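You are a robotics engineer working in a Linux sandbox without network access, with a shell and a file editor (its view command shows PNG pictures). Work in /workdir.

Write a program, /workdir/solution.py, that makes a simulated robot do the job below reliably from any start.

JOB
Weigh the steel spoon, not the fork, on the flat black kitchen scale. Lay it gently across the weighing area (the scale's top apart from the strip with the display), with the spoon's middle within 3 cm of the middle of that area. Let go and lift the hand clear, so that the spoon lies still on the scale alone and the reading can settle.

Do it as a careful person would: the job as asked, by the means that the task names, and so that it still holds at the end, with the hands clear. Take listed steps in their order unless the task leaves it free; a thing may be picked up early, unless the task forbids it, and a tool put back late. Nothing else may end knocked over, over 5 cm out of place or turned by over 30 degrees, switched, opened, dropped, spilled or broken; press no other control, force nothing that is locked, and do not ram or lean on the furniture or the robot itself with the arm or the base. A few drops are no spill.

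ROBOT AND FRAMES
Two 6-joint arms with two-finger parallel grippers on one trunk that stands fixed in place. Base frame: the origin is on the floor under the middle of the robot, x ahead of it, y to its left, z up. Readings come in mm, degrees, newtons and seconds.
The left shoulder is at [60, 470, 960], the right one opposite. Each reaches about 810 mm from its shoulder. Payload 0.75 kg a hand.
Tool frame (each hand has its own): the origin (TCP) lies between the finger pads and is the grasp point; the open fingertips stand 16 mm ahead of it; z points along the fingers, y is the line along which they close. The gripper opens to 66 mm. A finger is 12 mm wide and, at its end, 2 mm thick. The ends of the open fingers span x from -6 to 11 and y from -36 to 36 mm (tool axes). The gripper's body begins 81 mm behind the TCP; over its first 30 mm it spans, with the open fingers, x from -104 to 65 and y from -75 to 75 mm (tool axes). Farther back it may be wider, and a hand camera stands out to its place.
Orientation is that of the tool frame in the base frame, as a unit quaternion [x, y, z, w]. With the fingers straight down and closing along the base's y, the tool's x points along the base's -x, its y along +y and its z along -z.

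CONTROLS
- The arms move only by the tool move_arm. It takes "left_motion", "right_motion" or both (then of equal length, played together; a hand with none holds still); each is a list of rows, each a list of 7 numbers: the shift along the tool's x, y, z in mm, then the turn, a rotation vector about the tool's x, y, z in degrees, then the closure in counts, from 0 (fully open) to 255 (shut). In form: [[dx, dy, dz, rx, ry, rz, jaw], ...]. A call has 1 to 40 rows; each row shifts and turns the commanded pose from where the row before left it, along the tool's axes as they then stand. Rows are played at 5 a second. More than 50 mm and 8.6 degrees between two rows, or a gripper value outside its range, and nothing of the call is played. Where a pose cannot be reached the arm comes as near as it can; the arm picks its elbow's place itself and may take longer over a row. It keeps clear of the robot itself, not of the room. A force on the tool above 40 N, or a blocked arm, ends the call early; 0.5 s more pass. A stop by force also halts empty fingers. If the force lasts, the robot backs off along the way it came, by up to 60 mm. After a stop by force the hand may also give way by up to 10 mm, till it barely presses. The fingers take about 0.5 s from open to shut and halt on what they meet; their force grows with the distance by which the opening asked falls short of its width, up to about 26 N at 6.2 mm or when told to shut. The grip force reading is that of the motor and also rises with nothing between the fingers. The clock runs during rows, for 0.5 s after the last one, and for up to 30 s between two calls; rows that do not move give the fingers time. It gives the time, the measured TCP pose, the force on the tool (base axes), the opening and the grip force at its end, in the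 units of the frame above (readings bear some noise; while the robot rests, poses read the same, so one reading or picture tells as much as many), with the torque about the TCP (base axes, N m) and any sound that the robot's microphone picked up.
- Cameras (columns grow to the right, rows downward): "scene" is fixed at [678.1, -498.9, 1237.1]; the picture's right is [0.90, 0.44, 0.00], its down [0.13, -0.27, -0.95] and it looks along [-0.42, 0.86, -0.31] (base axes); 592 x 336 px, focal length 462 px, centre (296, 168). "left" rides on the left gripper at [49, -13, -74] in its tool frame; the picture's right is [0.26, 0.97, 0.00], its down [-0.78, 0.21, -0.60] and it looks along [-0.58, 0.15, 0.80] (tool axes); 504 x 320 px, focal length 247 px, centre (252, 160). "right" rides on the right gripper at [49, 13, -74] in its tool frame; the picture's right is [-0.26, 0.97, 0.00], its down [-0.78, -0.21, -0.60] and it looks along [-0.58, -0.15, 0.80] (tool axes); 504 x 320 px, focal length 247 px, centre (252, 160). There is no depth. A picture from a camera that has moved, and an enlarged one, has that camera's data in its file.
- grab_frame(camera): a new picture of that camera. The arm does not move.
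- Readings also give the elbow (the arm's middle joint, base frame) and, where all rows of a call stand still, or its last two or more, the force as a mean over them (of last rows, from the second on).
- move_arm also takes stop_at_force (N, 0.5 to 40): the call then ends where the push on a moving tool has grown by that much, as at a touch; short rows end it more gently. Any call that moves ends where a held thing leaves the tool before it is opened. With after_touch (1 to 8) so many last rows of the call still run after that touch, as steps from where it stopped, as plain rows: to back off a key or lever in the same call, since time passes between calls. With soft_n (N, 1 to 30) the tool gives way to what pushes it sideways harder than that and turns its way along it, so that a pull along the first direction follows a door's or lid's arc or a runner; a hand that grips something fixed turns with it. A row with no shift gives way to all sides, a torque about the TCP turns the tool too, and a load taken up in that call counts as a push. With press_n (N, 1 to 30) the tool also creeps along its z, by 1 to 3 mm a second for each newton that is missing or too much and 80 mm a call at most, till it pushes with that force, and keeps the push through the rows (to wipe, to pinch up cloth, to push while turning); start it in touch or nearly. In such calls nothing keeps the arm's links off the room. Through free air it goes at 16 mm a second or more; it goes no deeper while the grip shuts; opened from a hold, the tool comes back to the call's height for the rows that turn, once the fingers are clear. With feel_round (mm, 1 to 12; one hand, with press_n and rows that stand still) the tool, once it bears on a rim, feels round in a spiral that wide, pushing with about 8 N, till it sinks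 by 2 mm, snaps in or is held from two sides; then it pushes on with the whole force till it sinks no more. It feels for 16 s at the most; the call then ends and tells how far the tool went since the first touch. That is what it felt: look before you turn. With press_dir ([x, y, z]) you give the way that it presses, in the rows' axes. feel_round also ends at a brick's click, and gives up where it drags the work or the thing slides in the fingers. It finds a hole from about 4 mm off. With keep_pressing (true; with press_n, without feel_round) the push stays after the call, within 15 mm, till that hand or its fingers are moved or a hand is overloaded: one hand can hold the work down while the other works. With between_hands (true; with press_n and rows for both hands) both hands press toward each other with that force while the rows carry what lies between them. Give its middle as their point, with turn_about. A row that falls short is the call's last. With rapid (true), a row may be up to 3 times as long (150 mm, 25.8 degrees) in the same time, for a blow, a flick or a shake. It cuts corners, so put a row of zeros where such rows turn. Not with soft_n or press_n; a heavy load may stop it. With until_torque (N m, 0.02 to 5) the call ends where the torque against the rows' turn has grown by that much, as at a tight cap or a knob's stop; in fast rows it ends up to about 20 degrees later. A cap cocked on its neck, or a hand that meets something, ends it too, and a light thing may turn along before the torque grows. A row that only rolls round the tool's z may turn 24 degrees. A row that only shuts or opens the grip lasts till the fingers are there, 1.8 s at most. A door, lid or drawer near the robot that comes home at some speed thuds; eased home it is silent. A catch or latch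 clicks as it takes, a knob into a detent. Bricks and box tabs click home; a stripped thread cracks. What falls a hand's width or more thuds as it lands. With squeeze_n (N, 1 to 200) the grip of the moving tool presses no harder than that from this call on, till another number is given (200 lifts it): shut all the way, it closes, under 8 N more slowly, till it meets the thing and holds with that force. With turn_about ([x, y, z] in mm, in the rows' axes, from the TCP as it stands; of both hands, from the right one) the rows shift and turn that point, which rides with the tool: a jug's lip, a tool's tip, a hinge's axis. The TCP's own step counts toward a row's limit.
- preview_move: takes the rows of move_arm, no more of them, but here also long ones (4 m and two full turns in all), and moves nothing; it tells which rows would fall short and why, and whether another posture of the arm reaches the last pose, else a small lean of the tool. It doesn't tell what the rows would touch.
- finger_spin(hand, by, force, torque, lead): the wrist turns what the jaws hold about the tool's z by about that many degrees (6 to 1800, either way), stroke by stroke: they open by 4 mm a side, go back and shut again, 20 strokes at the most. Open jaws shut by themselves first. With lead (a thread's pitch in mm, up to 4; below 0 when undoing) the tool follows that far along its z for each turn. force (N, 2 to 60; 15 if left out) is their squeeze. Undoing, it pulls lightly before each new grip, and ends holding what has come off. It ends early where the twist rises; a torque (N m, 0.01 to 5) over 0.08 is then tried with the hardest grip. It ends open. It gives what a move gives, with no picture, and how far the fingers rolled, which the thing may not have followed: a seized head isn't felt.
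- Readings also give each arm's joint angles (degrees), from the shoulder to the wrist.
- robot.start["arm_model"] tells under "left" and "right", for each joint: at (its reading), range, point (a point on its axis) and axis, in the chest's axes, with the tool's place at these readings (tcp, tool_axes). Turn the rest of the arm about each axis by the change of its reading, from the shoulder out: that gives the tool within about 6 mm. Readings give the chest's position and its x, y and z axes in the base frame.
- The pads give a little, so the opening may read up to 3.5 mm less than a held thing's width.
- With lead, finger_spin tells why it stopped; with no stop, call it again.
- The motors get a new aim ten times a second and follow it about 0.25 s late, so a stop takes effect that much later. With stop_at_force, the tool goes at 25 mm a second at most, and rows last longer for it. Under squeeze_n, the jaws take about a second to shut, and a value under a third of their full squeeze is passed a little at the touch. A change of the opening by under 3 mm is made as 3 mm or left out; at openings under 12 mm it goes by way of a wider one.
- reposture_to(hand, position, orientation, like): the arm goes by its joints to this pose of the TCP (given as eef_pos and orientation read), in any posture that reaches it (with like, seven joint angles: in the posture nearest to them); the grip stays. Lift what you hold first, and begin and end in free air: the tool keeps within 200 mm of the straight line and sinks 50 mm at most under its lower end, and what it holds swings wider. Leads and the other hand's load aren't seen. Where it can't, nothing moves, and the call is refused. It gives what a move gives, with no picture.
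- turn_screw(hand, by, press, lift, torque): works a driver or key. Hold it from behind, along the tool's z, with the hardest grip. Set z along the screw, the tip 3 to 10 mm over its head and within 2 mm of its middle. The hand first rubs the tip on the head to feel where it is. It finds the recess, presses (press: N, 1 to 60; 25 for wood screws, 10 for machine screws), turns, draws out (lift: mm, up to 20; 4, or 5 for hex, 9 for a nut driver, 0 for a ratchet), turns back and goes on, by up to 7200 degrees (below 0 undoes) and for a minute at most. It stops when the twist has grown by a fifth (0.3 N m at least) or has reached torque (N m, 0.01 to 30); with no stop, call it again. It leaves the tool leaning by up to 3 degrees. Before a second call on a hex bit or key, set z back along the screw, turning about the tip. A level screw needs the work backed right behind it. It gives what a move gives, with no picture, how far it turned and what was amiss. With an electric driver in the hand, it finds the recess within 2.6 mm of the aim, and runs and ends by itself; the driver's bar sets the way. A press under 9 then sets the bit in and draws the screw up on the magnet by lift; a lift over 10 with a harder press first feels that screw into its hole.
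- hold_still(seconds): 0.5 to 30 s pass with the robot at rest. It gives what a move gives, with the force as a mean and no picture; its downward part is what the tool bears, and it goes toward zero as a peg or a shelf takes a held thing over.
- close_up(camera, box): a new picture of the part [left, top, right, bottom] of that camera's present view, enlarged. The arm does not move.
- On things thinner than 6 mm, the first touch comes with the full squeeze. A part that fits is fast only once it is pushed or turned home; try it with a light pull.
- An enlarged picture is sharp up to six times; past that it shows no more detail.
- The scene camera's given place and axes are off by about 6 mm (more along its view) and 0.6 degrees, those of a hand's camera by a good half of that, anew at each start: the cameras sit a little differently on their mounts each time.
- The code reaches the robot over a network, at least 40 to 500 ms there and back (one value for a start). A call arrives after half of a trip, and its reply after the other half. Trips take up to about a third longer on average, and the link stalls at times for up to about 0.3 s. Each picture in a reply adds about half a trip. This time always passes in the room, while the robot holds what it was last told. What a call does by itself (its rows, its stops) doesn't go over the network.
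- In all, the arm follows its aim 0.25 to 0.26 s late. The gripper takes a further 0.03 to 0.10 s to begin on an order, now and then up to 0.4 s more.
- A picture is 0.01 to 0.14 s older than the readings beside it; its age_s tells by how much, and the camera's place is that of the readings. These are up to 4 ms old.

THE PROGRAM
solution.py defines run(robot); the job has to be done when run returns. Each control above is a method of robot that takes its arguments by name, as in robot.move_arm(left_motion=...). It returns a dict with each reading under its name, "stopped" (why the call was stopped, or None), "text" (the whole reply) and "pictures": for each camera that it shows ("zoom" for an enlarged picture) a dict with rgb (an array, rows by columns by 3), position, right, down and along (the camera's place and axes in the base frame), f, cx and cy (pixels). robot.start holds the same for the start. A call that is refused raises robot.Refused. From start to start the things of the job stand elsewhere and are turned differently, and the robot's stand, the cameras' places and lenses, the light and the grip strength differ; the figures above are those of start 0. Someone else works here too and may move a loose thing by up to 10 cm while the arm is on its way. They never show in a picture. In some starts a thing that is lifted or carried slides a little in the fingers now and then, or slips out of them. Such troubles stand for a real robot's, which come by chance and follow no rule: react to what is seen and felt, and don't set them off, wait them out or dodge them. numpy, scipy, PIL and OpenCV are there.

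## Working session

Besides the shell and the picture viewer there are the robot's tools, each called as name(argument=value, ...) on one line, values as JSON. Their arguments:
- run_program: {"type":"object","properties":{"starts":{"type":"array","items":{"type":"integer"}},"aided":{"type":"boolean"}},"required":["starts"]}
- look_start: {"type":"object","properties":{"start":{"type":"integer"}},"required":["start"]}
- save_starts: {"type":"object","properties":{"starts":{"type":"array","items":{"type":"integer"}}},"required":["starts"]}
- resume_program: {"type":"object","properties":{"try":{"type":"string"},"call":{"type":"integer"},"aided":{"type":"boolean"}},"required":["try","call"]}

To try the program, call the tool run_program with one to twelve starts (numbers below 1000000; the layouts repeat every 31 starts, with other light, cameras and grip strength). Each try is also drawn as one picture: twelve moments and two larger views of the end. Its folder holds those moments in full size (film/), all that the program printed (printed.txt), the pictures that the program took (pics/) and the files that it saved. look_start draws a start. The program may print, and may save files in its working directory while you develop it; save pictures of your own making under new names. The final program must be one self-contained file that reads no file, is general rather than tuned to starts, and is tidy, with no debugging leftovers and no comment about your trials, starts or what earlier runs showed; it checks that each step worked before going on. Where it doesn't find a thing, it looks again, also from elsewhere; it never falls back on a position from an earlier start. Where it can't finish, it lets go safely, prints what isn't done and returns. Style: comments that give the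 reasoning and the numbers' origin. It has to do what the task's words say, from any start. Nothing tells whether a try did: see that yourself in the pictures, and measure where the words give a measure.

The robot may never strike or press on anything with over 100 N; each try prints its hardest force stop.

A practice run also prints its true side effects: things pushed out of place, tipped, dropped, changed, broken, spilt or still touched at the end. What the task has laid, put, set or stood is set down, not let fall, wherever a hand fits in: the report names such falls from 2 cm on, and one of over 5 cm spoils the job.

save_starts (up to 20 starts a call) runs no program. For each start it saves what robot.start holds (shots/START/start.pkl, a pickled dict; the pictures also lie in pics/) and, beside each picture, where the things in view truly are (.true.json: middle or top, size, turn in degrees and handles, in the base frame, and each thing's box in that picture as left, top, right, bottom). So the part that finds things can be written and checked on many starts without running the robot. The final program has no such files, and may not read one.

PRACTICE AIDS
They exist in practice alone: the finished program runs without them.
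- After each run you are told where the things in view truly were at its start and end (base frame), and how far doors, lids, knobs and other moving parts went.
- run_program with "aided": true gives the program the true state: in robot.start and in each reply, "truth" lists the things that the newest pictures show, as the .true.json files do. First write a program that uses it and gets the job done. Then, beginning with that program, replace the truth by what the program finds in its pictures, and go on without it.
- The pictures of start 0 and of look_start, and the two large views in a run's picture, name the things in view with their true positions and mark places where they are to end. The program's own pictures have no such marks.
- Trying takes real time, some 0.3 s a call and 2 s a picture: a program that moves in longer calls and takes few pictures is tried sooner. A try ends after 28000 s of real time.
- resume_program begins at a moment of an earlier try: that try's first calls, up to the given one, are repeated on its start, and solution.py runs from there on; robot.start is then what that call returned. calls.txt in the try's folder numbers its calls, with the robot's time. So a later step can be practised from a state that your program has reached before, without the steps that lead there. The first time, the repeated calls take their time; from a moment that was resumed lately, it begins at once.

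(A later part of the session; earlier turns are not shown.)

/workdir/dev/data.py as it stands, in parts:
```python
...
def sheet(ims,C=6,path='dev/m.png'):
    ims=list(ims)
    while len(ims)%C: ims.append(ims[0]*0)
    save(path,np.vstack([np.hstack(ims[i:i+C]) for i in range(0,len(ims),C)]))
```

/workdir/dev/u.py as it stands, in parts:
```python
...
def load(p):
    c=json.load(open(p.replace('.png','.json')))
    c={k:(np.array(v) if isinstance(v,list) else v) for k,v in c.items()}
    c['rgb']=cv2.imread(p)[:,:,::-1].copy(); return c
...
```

```bash
cd /workdir; cat > dev/show.py <<'E'
from data import *
ims=[]
for a in sys.argv[2:]:
    d,tags=a.split(':'); L=pickle.load(open(f'runs/{d}/log.pkl','rb'))
    for e in L:
        if e['tag'][:-1] in tags.split(','):
            im=cv2.resize((255*(e['pic']['rgb']/255.)**0.8).astype(np.uint8),(504,320) if int(sys.argv[1])<5 else (400,254)); cv2.putText(im,d+' '+e['tag'],(2,12),0,0.45,(255,255,0)); ims.append(im)
sheet(ims,int(sys.argv[1]))
E
grep -n -v "^  #" runs/007_start21/trace.txt | cut -c1-150 | head -34; grep -n -B12 -A3 "held thing" runs/007_start21/trace.txt | cut -c1-150 | head -30; python3 dev/show.py 4 007_start0:39,40,43,44,46,47,54,56
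```

```text
1:search display f=768 [<[ 607.4 -189.6  917.2] yaw 21.4 tilt [0.  0.1] sl -0.6 sup [ 67 100 100  70] seen [100 100 100 100] d 0.35>]
4:search display f=247 []
6:search display f=247 []
9:search display f=247 []
12:search display f=247 []
15:search display f=247 []
18:search display f=247 []
20:search display f=247 [<[423.4  99.  917.8] yaw 0.1 tilt [-0.9 -0.4] sl 0.1 sup [100 100 100 100] seen [100 100 100 100] d 0.60>]
21:search display f=831 [<[429.7 100.6 916.1] yaw -0.0 tilt [-0.7  0.6] sl -0.1 sup [100 100 100 100] seen [100 100 100 100] d 1.97>]
22:search spoon f=770 []
24:search spoon f=247 []
27:search spoon f=247 []
30:search spoon f=247 []
33:search spoon f=247 []
36:search spoon f=247 []
38:search spoon f=247 []
41:search spoon f=247 []
44:search spoon f=247 []
47:search spoon f=247 []
50:search spoon f=247 []
51:PRINT Setback: the spoon was not found
53:search display f=247 [<[428.5  97.4 918.1] yaw -0.3 tilt [-0.1 -0.3] sl 0.1 sup [100 100 100 100] seen [100 100 100 100] d 0.63>]
54:search display f=987 [<[432.1  99.3 916.4] yaw 0.1 tilt [0.  0.5] sl -0.1 sup [100 100 100 100] seen [100 100 100 100] d 2.46>]
55:search spoon f=770 []
57:search spoon f=247 [<[ 450.9 -104.5  898.9] yaw -89.6 tilt [-0.1  0.4] sl -0.0 sup [100  95 100 100] seen [100 100   8   4] d 1.16>]
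59:search spoon f=247 [<[ 453.3 -105.4  896.7] yaw -89.6 tilt [0.2 1.6] sl -0.4 sup [ 88  86 100  76] seen [100 100 100 100] d 0.78>]
60:search spoon f=407 [<[ 452.4 -106.1  893.6] yaw -89.4 tilt [0.8 1.1] sl -0.5 sup [ 95 100 100  92] seen [100 100 100 100] d 1.28>]
61:search fork f=407 []
62:search fork f=770 [<[ 595.  -117.1  899.1] yaw -90.3 tilt [-0.1 -0.3] sl -0.0 sup [100 100 100 100] seen [100 100 100 100] d 0.31>]
64:search fork f=247 [<[ 606.5 -124.9  900.7] yaw -89.6 tilt [ 1.  -0.5] sl -0.3 sup [100 100  95  95] seen [100 100 100 100] d 0.67>]
65:search fork f=580 [<[ 612.8 -123.8  900.1] yaw -89.3 tilt [1.3 1.4] sl -0.2 sup [100 100  90 100] seen [100 100 100 100] d 1.54>]
66:search spoon f=580 []
67:NOTE plan pinch [ 527.1 -215.9 1037.5] ang [63.9 11.3 -0.6] open 66.1 plan=<right flip 180.0 p 0.0 r 0.0 spot [ 423.1 -122.   903.6] h 91> spoon=<[
69:search spoon f=247 [<[ 453.1 -108.7  893.3] yaw -89.6 tilt [1.  2.1] sl -0.1 sup [100  97 100 100] seen [100 100  40  24] d 1.61>]
114-  #115 t=178.1 l rows=2 p=[424.1, -123.5, 947.8] F=[-19.5, 28.5, -5.1] o=30.1 g=0.1 
115-search spoon f=247 [<[ 425.9 -115.1  904.6] yaw -88.4 tilt [-0.6  1.3] sl 0.2 sup [100 100 100  75] seen [ 41  41 100  16] d 2.00>]
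116-  #117 t=180.5 l rows=5 p=[423.3, -123.1, 922.3] F=[18.4, -25.5, 8.5] o=30.1 g=0.6 
117-  #118 t=181.7 l rows=2 p=[423.4, -123.2, 922.3] F=[17.1, -25.0, 8.2] o=30.1 g=0.9 
118-  #119 t=182.8 l rows=2 p=[423.6, -123.4, 922.3] F=[15.6, -23.7, 9.9] o=30.4 g=0.6 
119-  #120 t=184.0 l rows=2 p=[423.5, -123.3, 922.3] F=[16.3, -24.4, 10.4] o=30.1 g=0.7 
120-NOTE touch pinch [ 424.8 -127.3  916.7] ang [-88.5  35.2  11.8] open 30.1 touch=[ 424.8 -127.3  916.7] want=[ 426.1 -125.1  914.6] spoon=<[ 425.9 
121-  #123 t=186.1 l rows=2 p=[423.1, -122.1, 922.6] F=[-16.2, 22.1, -4.6] o=30.1 g=0.0 
122-  #124 t=188.4 l rows=7 p=[424.5, -122.7, 927.4] F=[5.7, -8.5, 4.5] o=9.4 g=33.0 
123-NOTE shut pinch [ 425.8 -126.7  921.8] ang [-88.5  35.1  12. ] open 9.4
124-  #127 t=191.3 l rows=6 p=[424.0, -122.0, 962.6] F=[-18.1, 27.3, -4.9] o=9.4 g=33.1 
125-NOTE lifted pinch [ 425.3 -126.   957. ] ang [-88.6  35.1  12. ] open 9.4
126:  #130 t=194.6 l rows=6 p=[439.8, -63.1, 940.2] F=[10.7, -13.9, 3.7] o=0.0 g=0.1 stopped in row 6 (left hand): the held thing left the tool; the c
127:PRINT Setback: the left arm was stopped: stopped in row 6 (left hand): the held thing left the tool; the commanded pose is now the measured one
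128-  #131 t=197.1 l rows=3 p=[439.8, -63.5, 940.0] F=[8.9, -12.4, 4.5] o=30.1 g=0.0 
129-  #132 t=198.7 l rows=4 p=[440.5, -62.5, 992.3] F=[-13.6, 16.7, -8.2] o=30.1 g=0.1 
130-  #133 t=201.3 l rows=9 p=[416.4, 187.2, 1055.6] F=[17.3, -14.7, 6.6] o=66.1 g=0.0 
```

View /workdir/dev/m.png

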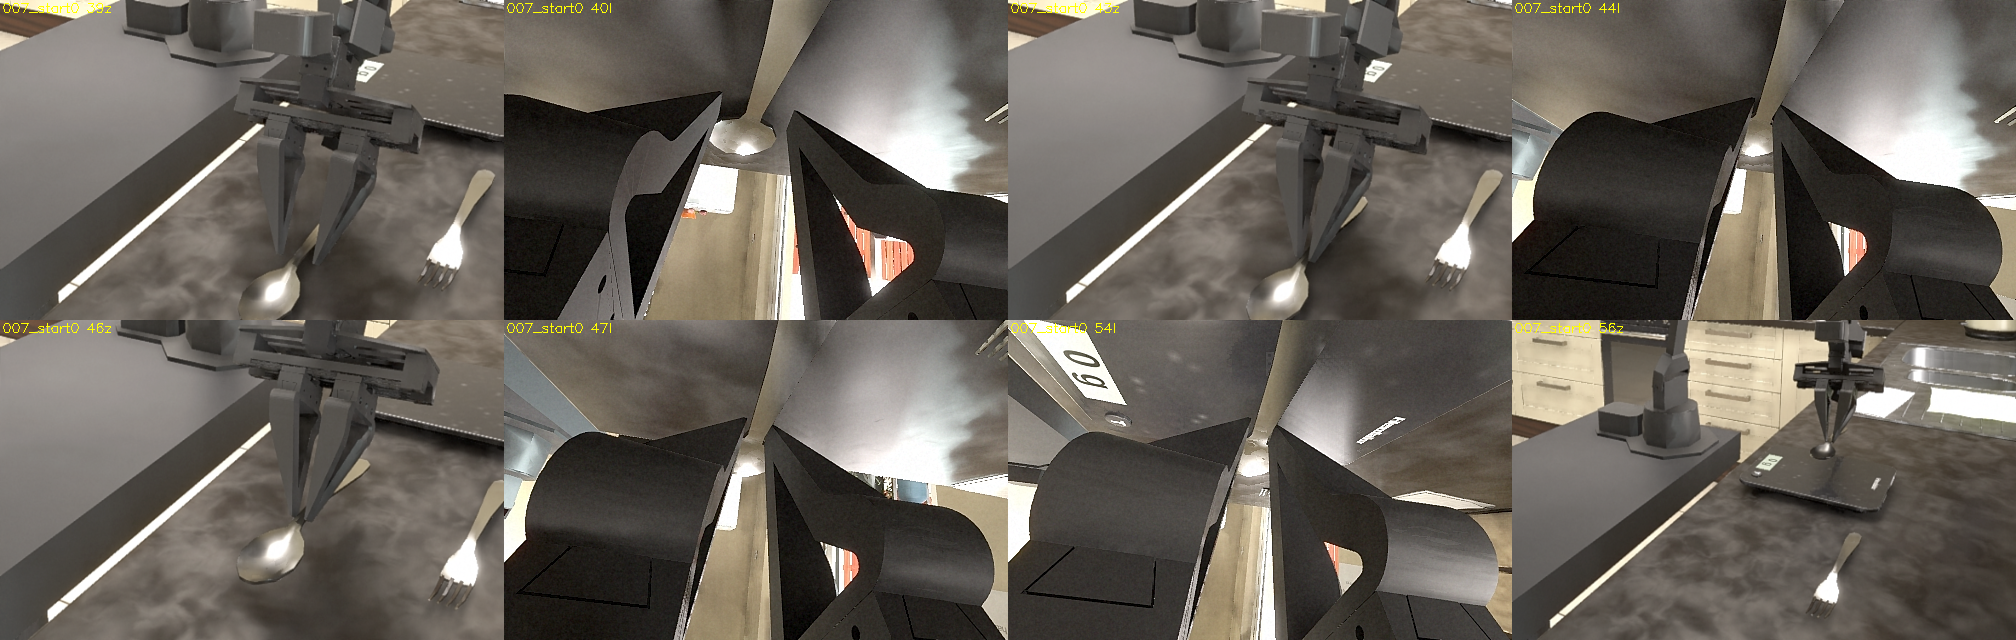

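```bash
cd /workdir; ls; ls dev runs; cat dev/build.sh; cat dev/p1_head.py dev/p2_vision.py
```

```text
dev
pics
runs
shots
solution.py
start0
dev:
base.py
build.sh
data.py
e1.py
fing.py
hand0.png
hand1.png
m.png
mont.py
p1_head.py
p2_vision.py
p3_arm.py
p4_job.py
p9_debug.py
scene0.png
scene1.png
scene2.png
sheet.py
show.py
t1.py
t2.py
t3.pkl
t3.py
t3b.py
t4.py
tab.py
u.py

runs:
003_start0
004_start0
005_start0
006_start1
006_start11
006_start14
006_start2
006_start21
006_start23
006_start29
006_start5
006_start6
006_start7
007_start0
007_start21
#!/bin/bash
cd /workdir; cat dev/p1_head.py dev/p2_vision.py dev/p3_arm.py dev/p4_job.py > solution.py
for x in "$@"; do cat dev/$x.py >> solution.py; done
python3 -c "import ast;ast.parse(open('solution.py').read())"
"""Weigh the steel spoon on the kitchen scale."""
from dataclasses import dataclass

import cv2
import numpy as np
from scipy.spatial.transform import Rotation

UP = np.array([0.0, 0.0, 1.0])
WORKTOP = 900.0
SCALE_HEIGHT = 18.0
AREA = (np.array([220.0, -520.0]), np.array([740.0, 560.0]))


def about(axis, degrees):
    return Rotation.from_euler(axis, degrees, degrees=True).as_matrix()


def wrap(degrees):
    return (degrees + 180.0) % 360.0 - 180.0


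def direction(yaw):
    return np.array([np.cos(np.radians(yaw)), np.sin(np.radians(yaw)), 0.0])


def patch(half_x, half_y):
    return np.mgrid[-half_x:half_x + 0.5, -half_y:half_y + 0.5].reshape(2, -1).T


class Outline:
    def __init__(self, parts, spacing, stretch):
        points, tangents, labels = [], [], []
        for label, lines in enumerate(parts):
            for line in lines:
                line = np.array(line, float)
                run = np.r_[0, np.cumsum(np.linalg.norm(np.diff(line, axis=0), axis=1))]
                count = max(1, round(run[-1] / spacing))
                for s in (np.arange(count) + 0.5) * run[-1] / count:
                    i = np.searchsorted(run, s) - 1
                    tangent = (line[i + 1] - line[i]) / (run[i + 1] - run[i])
                    points.append(line[i] + (s - run[i]) * tangent)
                    tangents.append(tangent)
                    labels.append(label)
        self.points, self.tangents = np.array(points), np.array(tangents)
        self.labels = np.array(labels)
        self.parts = [self.labels == label for label in range(len(parts))]
        self.stretch = stretch


def both_sides(profile):
    left = np.array(profile, float)
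    return [[left], [left * [1, -1, 1]]]


SPOON_HANDLE = [(-92, 0, 3), (-92, 2.8, 3), (-87, 7.8, 3), (-68, 9, 4.5), (-18.5, 5, 10.3), (20, 3.7, 12), (31.6, 5.3, 9.6)]
SPOON_BOWL = [(31.6, 5.3, 9.6), (38.4, 12, 9), (53, 19.1, 9), (67, 19.7, 9), (82.4, 14.7, 9), (92, 6, 9), (92, 0, 9)]
FORK_HANDLE = [(-94.5, 0, 3), (-94.5, 2.9, 3), (-89.3, 8, 3), (-69, 9.2, 4.5), (-15.4, 5.2, 10.3), (20, 4, 12), (31, 5.7, 10)]
FORK_HEAD = [(31, 5.7, 10), (44, 12, 5.3), (57, 12.8, 2.6), (75, 12, 3.2), (94.5, 10, 9.5)]
SPOON = Outline(both_sides(SPOON_HANDLE) + both_sides(SPOON_BOWL), 3.0, (0.9, 1.0, 1.1))
FORK = Outline(both_sides(FORK_HANDLE) + both_sides(FORK_HEAD), 3.0, (0.9, 1.0, 1.1))
DISPLAY = Outline([[[(-12, -28, 0), (-12, 28, 0)]], [[(12, -28, 0), (12, 28, 0)]],
                   [[(-10, -30, 0), (10, -30, 0)]], [[(-10, 30, 0), (10, 30, 0)]]], 2.0, (0.92, 1.0, 1.08))
FINGER = np.array([(7, 0, 17), (-7, 0, 17), (7, 3, 17), (-14, 0, -55), (20, 34, -35), (18, 45, -55), (-14, 45, -60)], float)


@dataclass
class Sighting:
    middle: np.ndarray
    yaw: float
    tilt: np.ndarray
    slope: float
    support: np.ndarray
    seen: np.ndarray
    detail: float

    def at(self, ahead, aside=0.0, up=0.0):
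        return self.middle + about("z", self.yaw) @ [ahead, aside, up]

    def around(self, points):
        return self.middle + np.asarray(points, float) @ about("z", self.yaw).T

    @property
    def merit(self):
        return float(self.support.min() + np.mean(self.support * self.seen))


class View:
    def __init__(self, picture, hand=None):
        self.origin = np.array(picture["position"], float)
        self.axes = np.array([picture["right"], picture["down"], picture["along"]], float)
        self.focal = picture["f"]
        self.centre = np.array([picture["cx"], picture["cy"]]) - 0.5
        self.image = np.sqrt(np.asarray(picture["rgb"], np.float32) + 8.0)
        rows, cols = self.image.shape[:2]
        self.clear = np.zeros((rows, cols), np.uint8)
        self.clear[3:-3, 3:-3] = 1
        self.pivot, self.tilt_sd = self.origin, 0.7
        if hand is not None:
            position, axes, opening = hand
            self.pivot, self.tilt_sd = position, 3.5
            for side in (1, -1):
                corners = position + ((FINGER + [0, opening / 2, 0]) * [1, side, 1]) @ axes.T
                hull = cv2.convexHull(self.project(corners).astype(np.int32))
                cv2.fillConvexPoly(self.clear, hull, 0)
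                cv2.polylines(self.clear, [hull], True, 0, int(0.04 * self.focal))
        smooth = cv2.GaussianBlur(self.image, (0, 0), 0.7)
        self.dx = cv2.Scharr(smooth, -1, 1, 0) / 32
        self.dy = cv2.Scharr(smooth, -1, 0, 1) / 32
        size = np.sqrt((self.dx ** 2 + self.dy ** 2).sum(2))
        self.grain = max(float(np.median(size[self.clear > 0])), 0.03)

    def project(self, points):
        local = (points - self.origin) @ self.axes.T
        return self.centre + self.focal * local[..., :2] / np.maximum(local[..., 2:], 1.0)

    @staticmethod
    def sample(image, pixels):
        pixels = np.clip(pixels, -1e4, 1e4).astype(np.float32)
        flat = pixels.reshape(len(pixels), -1, 2)
        values = cv2.remap(image, flat[..., 0], flat[..., 1], cv2.INTER_LINEAR)
        return values.reshape(pixels.shape[:-1] + image.shape[2:])

    def place(self, points, state):
        x, y, z, yaw, slope, tilt_x, tilt_y = state
        world = points @ (about("z", yaw) @ about("y", -slope)).T + [x, y, z]
        return self.pivot + (world - self.pivot) @ about("xy", [tilt_x, tilt_y]).T

    def candidates(self, outline, low, high, z, count, yaws):
        cell, bins, margin = 2.0, 12, 110
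        level = z + outline.points[:, 2].mean()
        xs, ys = (np.arange(low[i] - margin, high[i] + margin, cell / 2) for i in (0, 1))
        xs, ys = xs[:len(xs) // 2 * 2], ys[:len(ys) // 2 * 2]
        grid = np.stack(np.broadcast_arrays(xs[:, None], ys[None], level), -1)
        pixels = self.project(grid)
        clear = self.sample(self.clear, pixels) > 0
        if not clear.any():
            return []
        dx, dy = self.sample(self.dx, pixels), self.sample(self.dy, pixels)
        along_x, along_y = np.gradient(pixels.astype(np.float32), axis=(0, 1))
        gx = dx * along_x[..., :1] + dy * along_x[..., 1:]
        gy = dx * along_y[..., :1] + dy * along_y[..., 1:]
        cos2, sin2, power, sharp = (cv2.GaussianBlur(a.sum(2), (0, 0), 1.0) for a in (
            gx * gx - gy * gy, 2 * gx * gy, gx * gx + gy * gy, dx * dx + dy * dy))
        weight = sharp / (sharp + (2.5 * self.grain) ** 2) / (power + 1e-9)
        maps = []
        for k in range(bins):
            angle = 2 * np.pi * k / bins
            agree = (cos2 * np.float32(np.cos(angle)) + sin2 * np.float32(np.sin(angle))) * weight
            response = np.clip(agree * 1.6 - 0.4, 0, 1) * clear
            response = cv2.GaussianBlur(cv2.dilate(response, np.ones((3, 3))), (0, 0), 1.2)
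            maps.append(np.ascontiguousarray(np.where(clear, response, np.float32(0.25))[::2, ::2]))
        ray = grid[clear].mean(0) if max(np.subtract(high, low)) > 150 else np.r_[np.add(low, high) / 2, level]
        ray = ray - self.origin
        pad = int(margin / cell)
        rows, cols = maps[0].shape[0] - 2 * pad, maps[0].shape[1] - 2 * pad
        best, best_yaw = np.zeros((rows, cols), np.float32), np.zeros((rows, cols))
        for yaw in yaws:
            turn = about("z", yaw)
            tangents = outline.tangents @ turn.T
            normal_bin = np.round((np.arctan2(tangents[:, 1], tangents[:, 0]) / np.pi + 0.5) * bins).astype(int) % bins
            for stretch in outline.stretch:
                points = (outline.points * [stretch, stretch, 1]) @ turn.T
                flat = points[:, :2] - (points[:, 2:] + z - level) * ray[:2] / ray[2]
                cells = np.clip(np.round(flat / cell).astype(int), -pad, pad) + pad
                score = np.ones((rows, cols), np.float32)
                for part in outline.parts:
                    total = np.zeros((rows, cols), np.float32)
                    members = np.flatnonzero(part)[::2]
                    for i in members:
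                        total += maps[normal_bin[i]][cells[i, 0]:cells[i, 0] + rows, cells[i, 1]:cells[i, 1] + cols]
                    score *= total / len(members) + 0.05
                best_yaw[score > best] = yaw
                best = np.maximum(best, score)
        found = []
        for _ in range(count):
            i, j = np.unravel_index(np.argmax(best), best.shape)
            found.append((low[0] + i * cell, low[1] + j * cell, best_yaw[i, j]))
            cv2.circle(best, (int(j), int(i)), 6, 0, -1)
        return found

    def edges(self, outline, state, reach):
        pixels = self.project(self.place(outline.points, state))
        tangent = self.project(self.place(outline.points + outline.tangents, state)) - pixels
        zoom = np.linalg.norm(tangent, axis=1, keepdims=True) + 1e-9
        tangent = tangent / zoom
        normal = tangent[:, ::-1] * [1, -1]
        offsets = np.linspace(-reach, reach, 2 * int(np.ceil(2 * reach)) + 1)
        spread = np.clip(zoom * 2.0, 1.5, 5.0) * np.linspace(-1, 1, 5)
        spots = (pixels[:, None, None] + offsets[None, :, None, None] * normal[:, None, None]
                 + spread[:, None, :, None] * tangent[:, None, None])
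        dx, dy = (self.sample(d, spots).mean(2) for d in (self.dx, self.dy))
        across = np.linalg.norm(dx * normal[:, None, :1] + dy * normal[:, None, 1:], axis=2)
        along = np.linalg.norm(dx * tangent[:, None, :1] + dy * tangent[:, None, 1:], axis=2)
        strength = np.maximum(across - along, 0) / self.grain
        peak = np.zeros(across.shape, bool)
        peak[:, 1:-1] = (across[:, 1:-1] >= across[:, :-2]) & (across[:, 1:-1] > across[:, 2:])
        strength *= peak * (self.sample(self.clear, spots[:, :, 2]) > 0)
        pick = np.argmax(strength / (strength + 4) * np.exp(-(offsets / reach) ** 2), axis=1)
        visible = self.sample(self.clear, pixels) > 0
        return pixels + offsets[pick, None] * normal, normal, strength[np.arange(len(pick)), pick] * visible, visible

    def fit(self, outline, x, y, z, yaw, z_sd=8.0, slope_sd=2.0, tilt=(0.0, 0.0), tilt_sd=None):
        state = np.array([x, y, z, yaw, 0.0, *tilt])
        prior = state.copy()
        tilt_sd = tilt_sd or self.tilt_sd
        prior_sd = np.array([100, 100, z_sd, 50, slope_sd, tilt_sd, tilt_sd])
        per_mm = self.focal / np.linalg.norm(state[:3] - self.origin)
        for reach_mm in (7, 5, 4, 3, 2, 1.5):
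            reach = max(reach_mm * per_mm, 2.5)
            targets, normal, strength, _ = self.edges(outline, state, reach)
            trust = strength ** 2 / (strength ** 2 + 4)

            def misses(s):
                return ((self.project(self.place(outline.points, s)) - targets) * normal).sum(1)

            for _ in range(3):
                miss = misses(state)
                slopes = np.stack([(misses(state + 0.1 * e) - miss) / 0.1 for e in np.eye(7)], 1)
                weight = trust / (1 + (miss / (0.35 * reach)) ** 2) / (0.6 * reach) ** 2
                state = state - np.linalg.solve(slopes.T @ (slopes * weight[:, None]) + np.diag(prior_sd ** -2.0),
                                                slopes.T @ (weight * miss) + (state - prior) / prior_sd ** 2)
        _, _, strength, visible = self.edges(outline, state, max(1.2 * per_mm, 2.0))
        support = np.array([(strength[part] > 1.5).sum() / max(visible[part].sum(), 1) for part in outline.parts])
        seen = np.array([visible[part].mean() for part in outline.parts])
        cross = self.project(self.place(np.array([[0.0, 0, 0], [1, 0, 0], [0, 1, 0]]), state))
        detail = np.linalg.svd(cross[1:] - cross[0], compute_uv=False)[-1]
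        return Sighting(state[:3], wrap(state[3]), state[5:], state[4], support, seen, detail)

    def shades(self, sighting, points):
        state = [*sighting.middle, sighting.yaw, sighting.slope, *sighting.tilt]
        pixels = self.project(self.place(np.c_[points, np.zeros(len(points))], state))
        return self.sample(self.image, pixels).mean(1)[self.sample(self.clear, pixels) > 0]

    def is_display(self, sighting):
        rim = DISPLAY.points[:, :2]
        inside, outside = self.shades(sighting, rim * [0.85, 0.93]), self.shades(sighting, rim * [1.3, 1.12])
        field = self.shades(sighting, patch(8, 24))
        if min(len(inside), len(outside), len(field)) < 20:
            return False
        paper = np.median(inside)
        return (np.percentile(inside, 20) > 1.05 * np.percentile(outside, 70)
                and 0.03 < np.mean(field < 0.85 * paper) < 0.6)

    def search(self, outline, z, centre=None, radius=45.0, yaws=None, **priors):
        low, high = AREA if centre is None else (centre[:2] - radius, centre[:2] + radius)
        if yaws is None:
            yaws = np.arange(-90, 90, 6.0) if outline is DISPLAY else np.arange(0, 360, 4.0)
        found = []
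        for x, y, yaw in self.candidates(outline, low, high, z, 8 if centre is None else 4, yaws):
            sighting = self.fit(outline, x, y, z, yaw, **priors)
            if (sighting.support.min() >= 0.55 and sighting.support.mean() >= 0.75 and sighting.seen.mean() >= 0.45
                    and sighting.detail >= 0.3 and abs(sighting.middle[2] - z) < 30
                    and (outline is not DISPLAY or self.is_display(sighting))):
                found.append(sighting)
        distinct = []
        for sighting in sorted(found, key=lambda s: -s.merit):
            if all(np.linalg.norm(sighting.middle - other.middle) > 25 for other in distinct):
                distinct.append(sighting)
        return distinct
```

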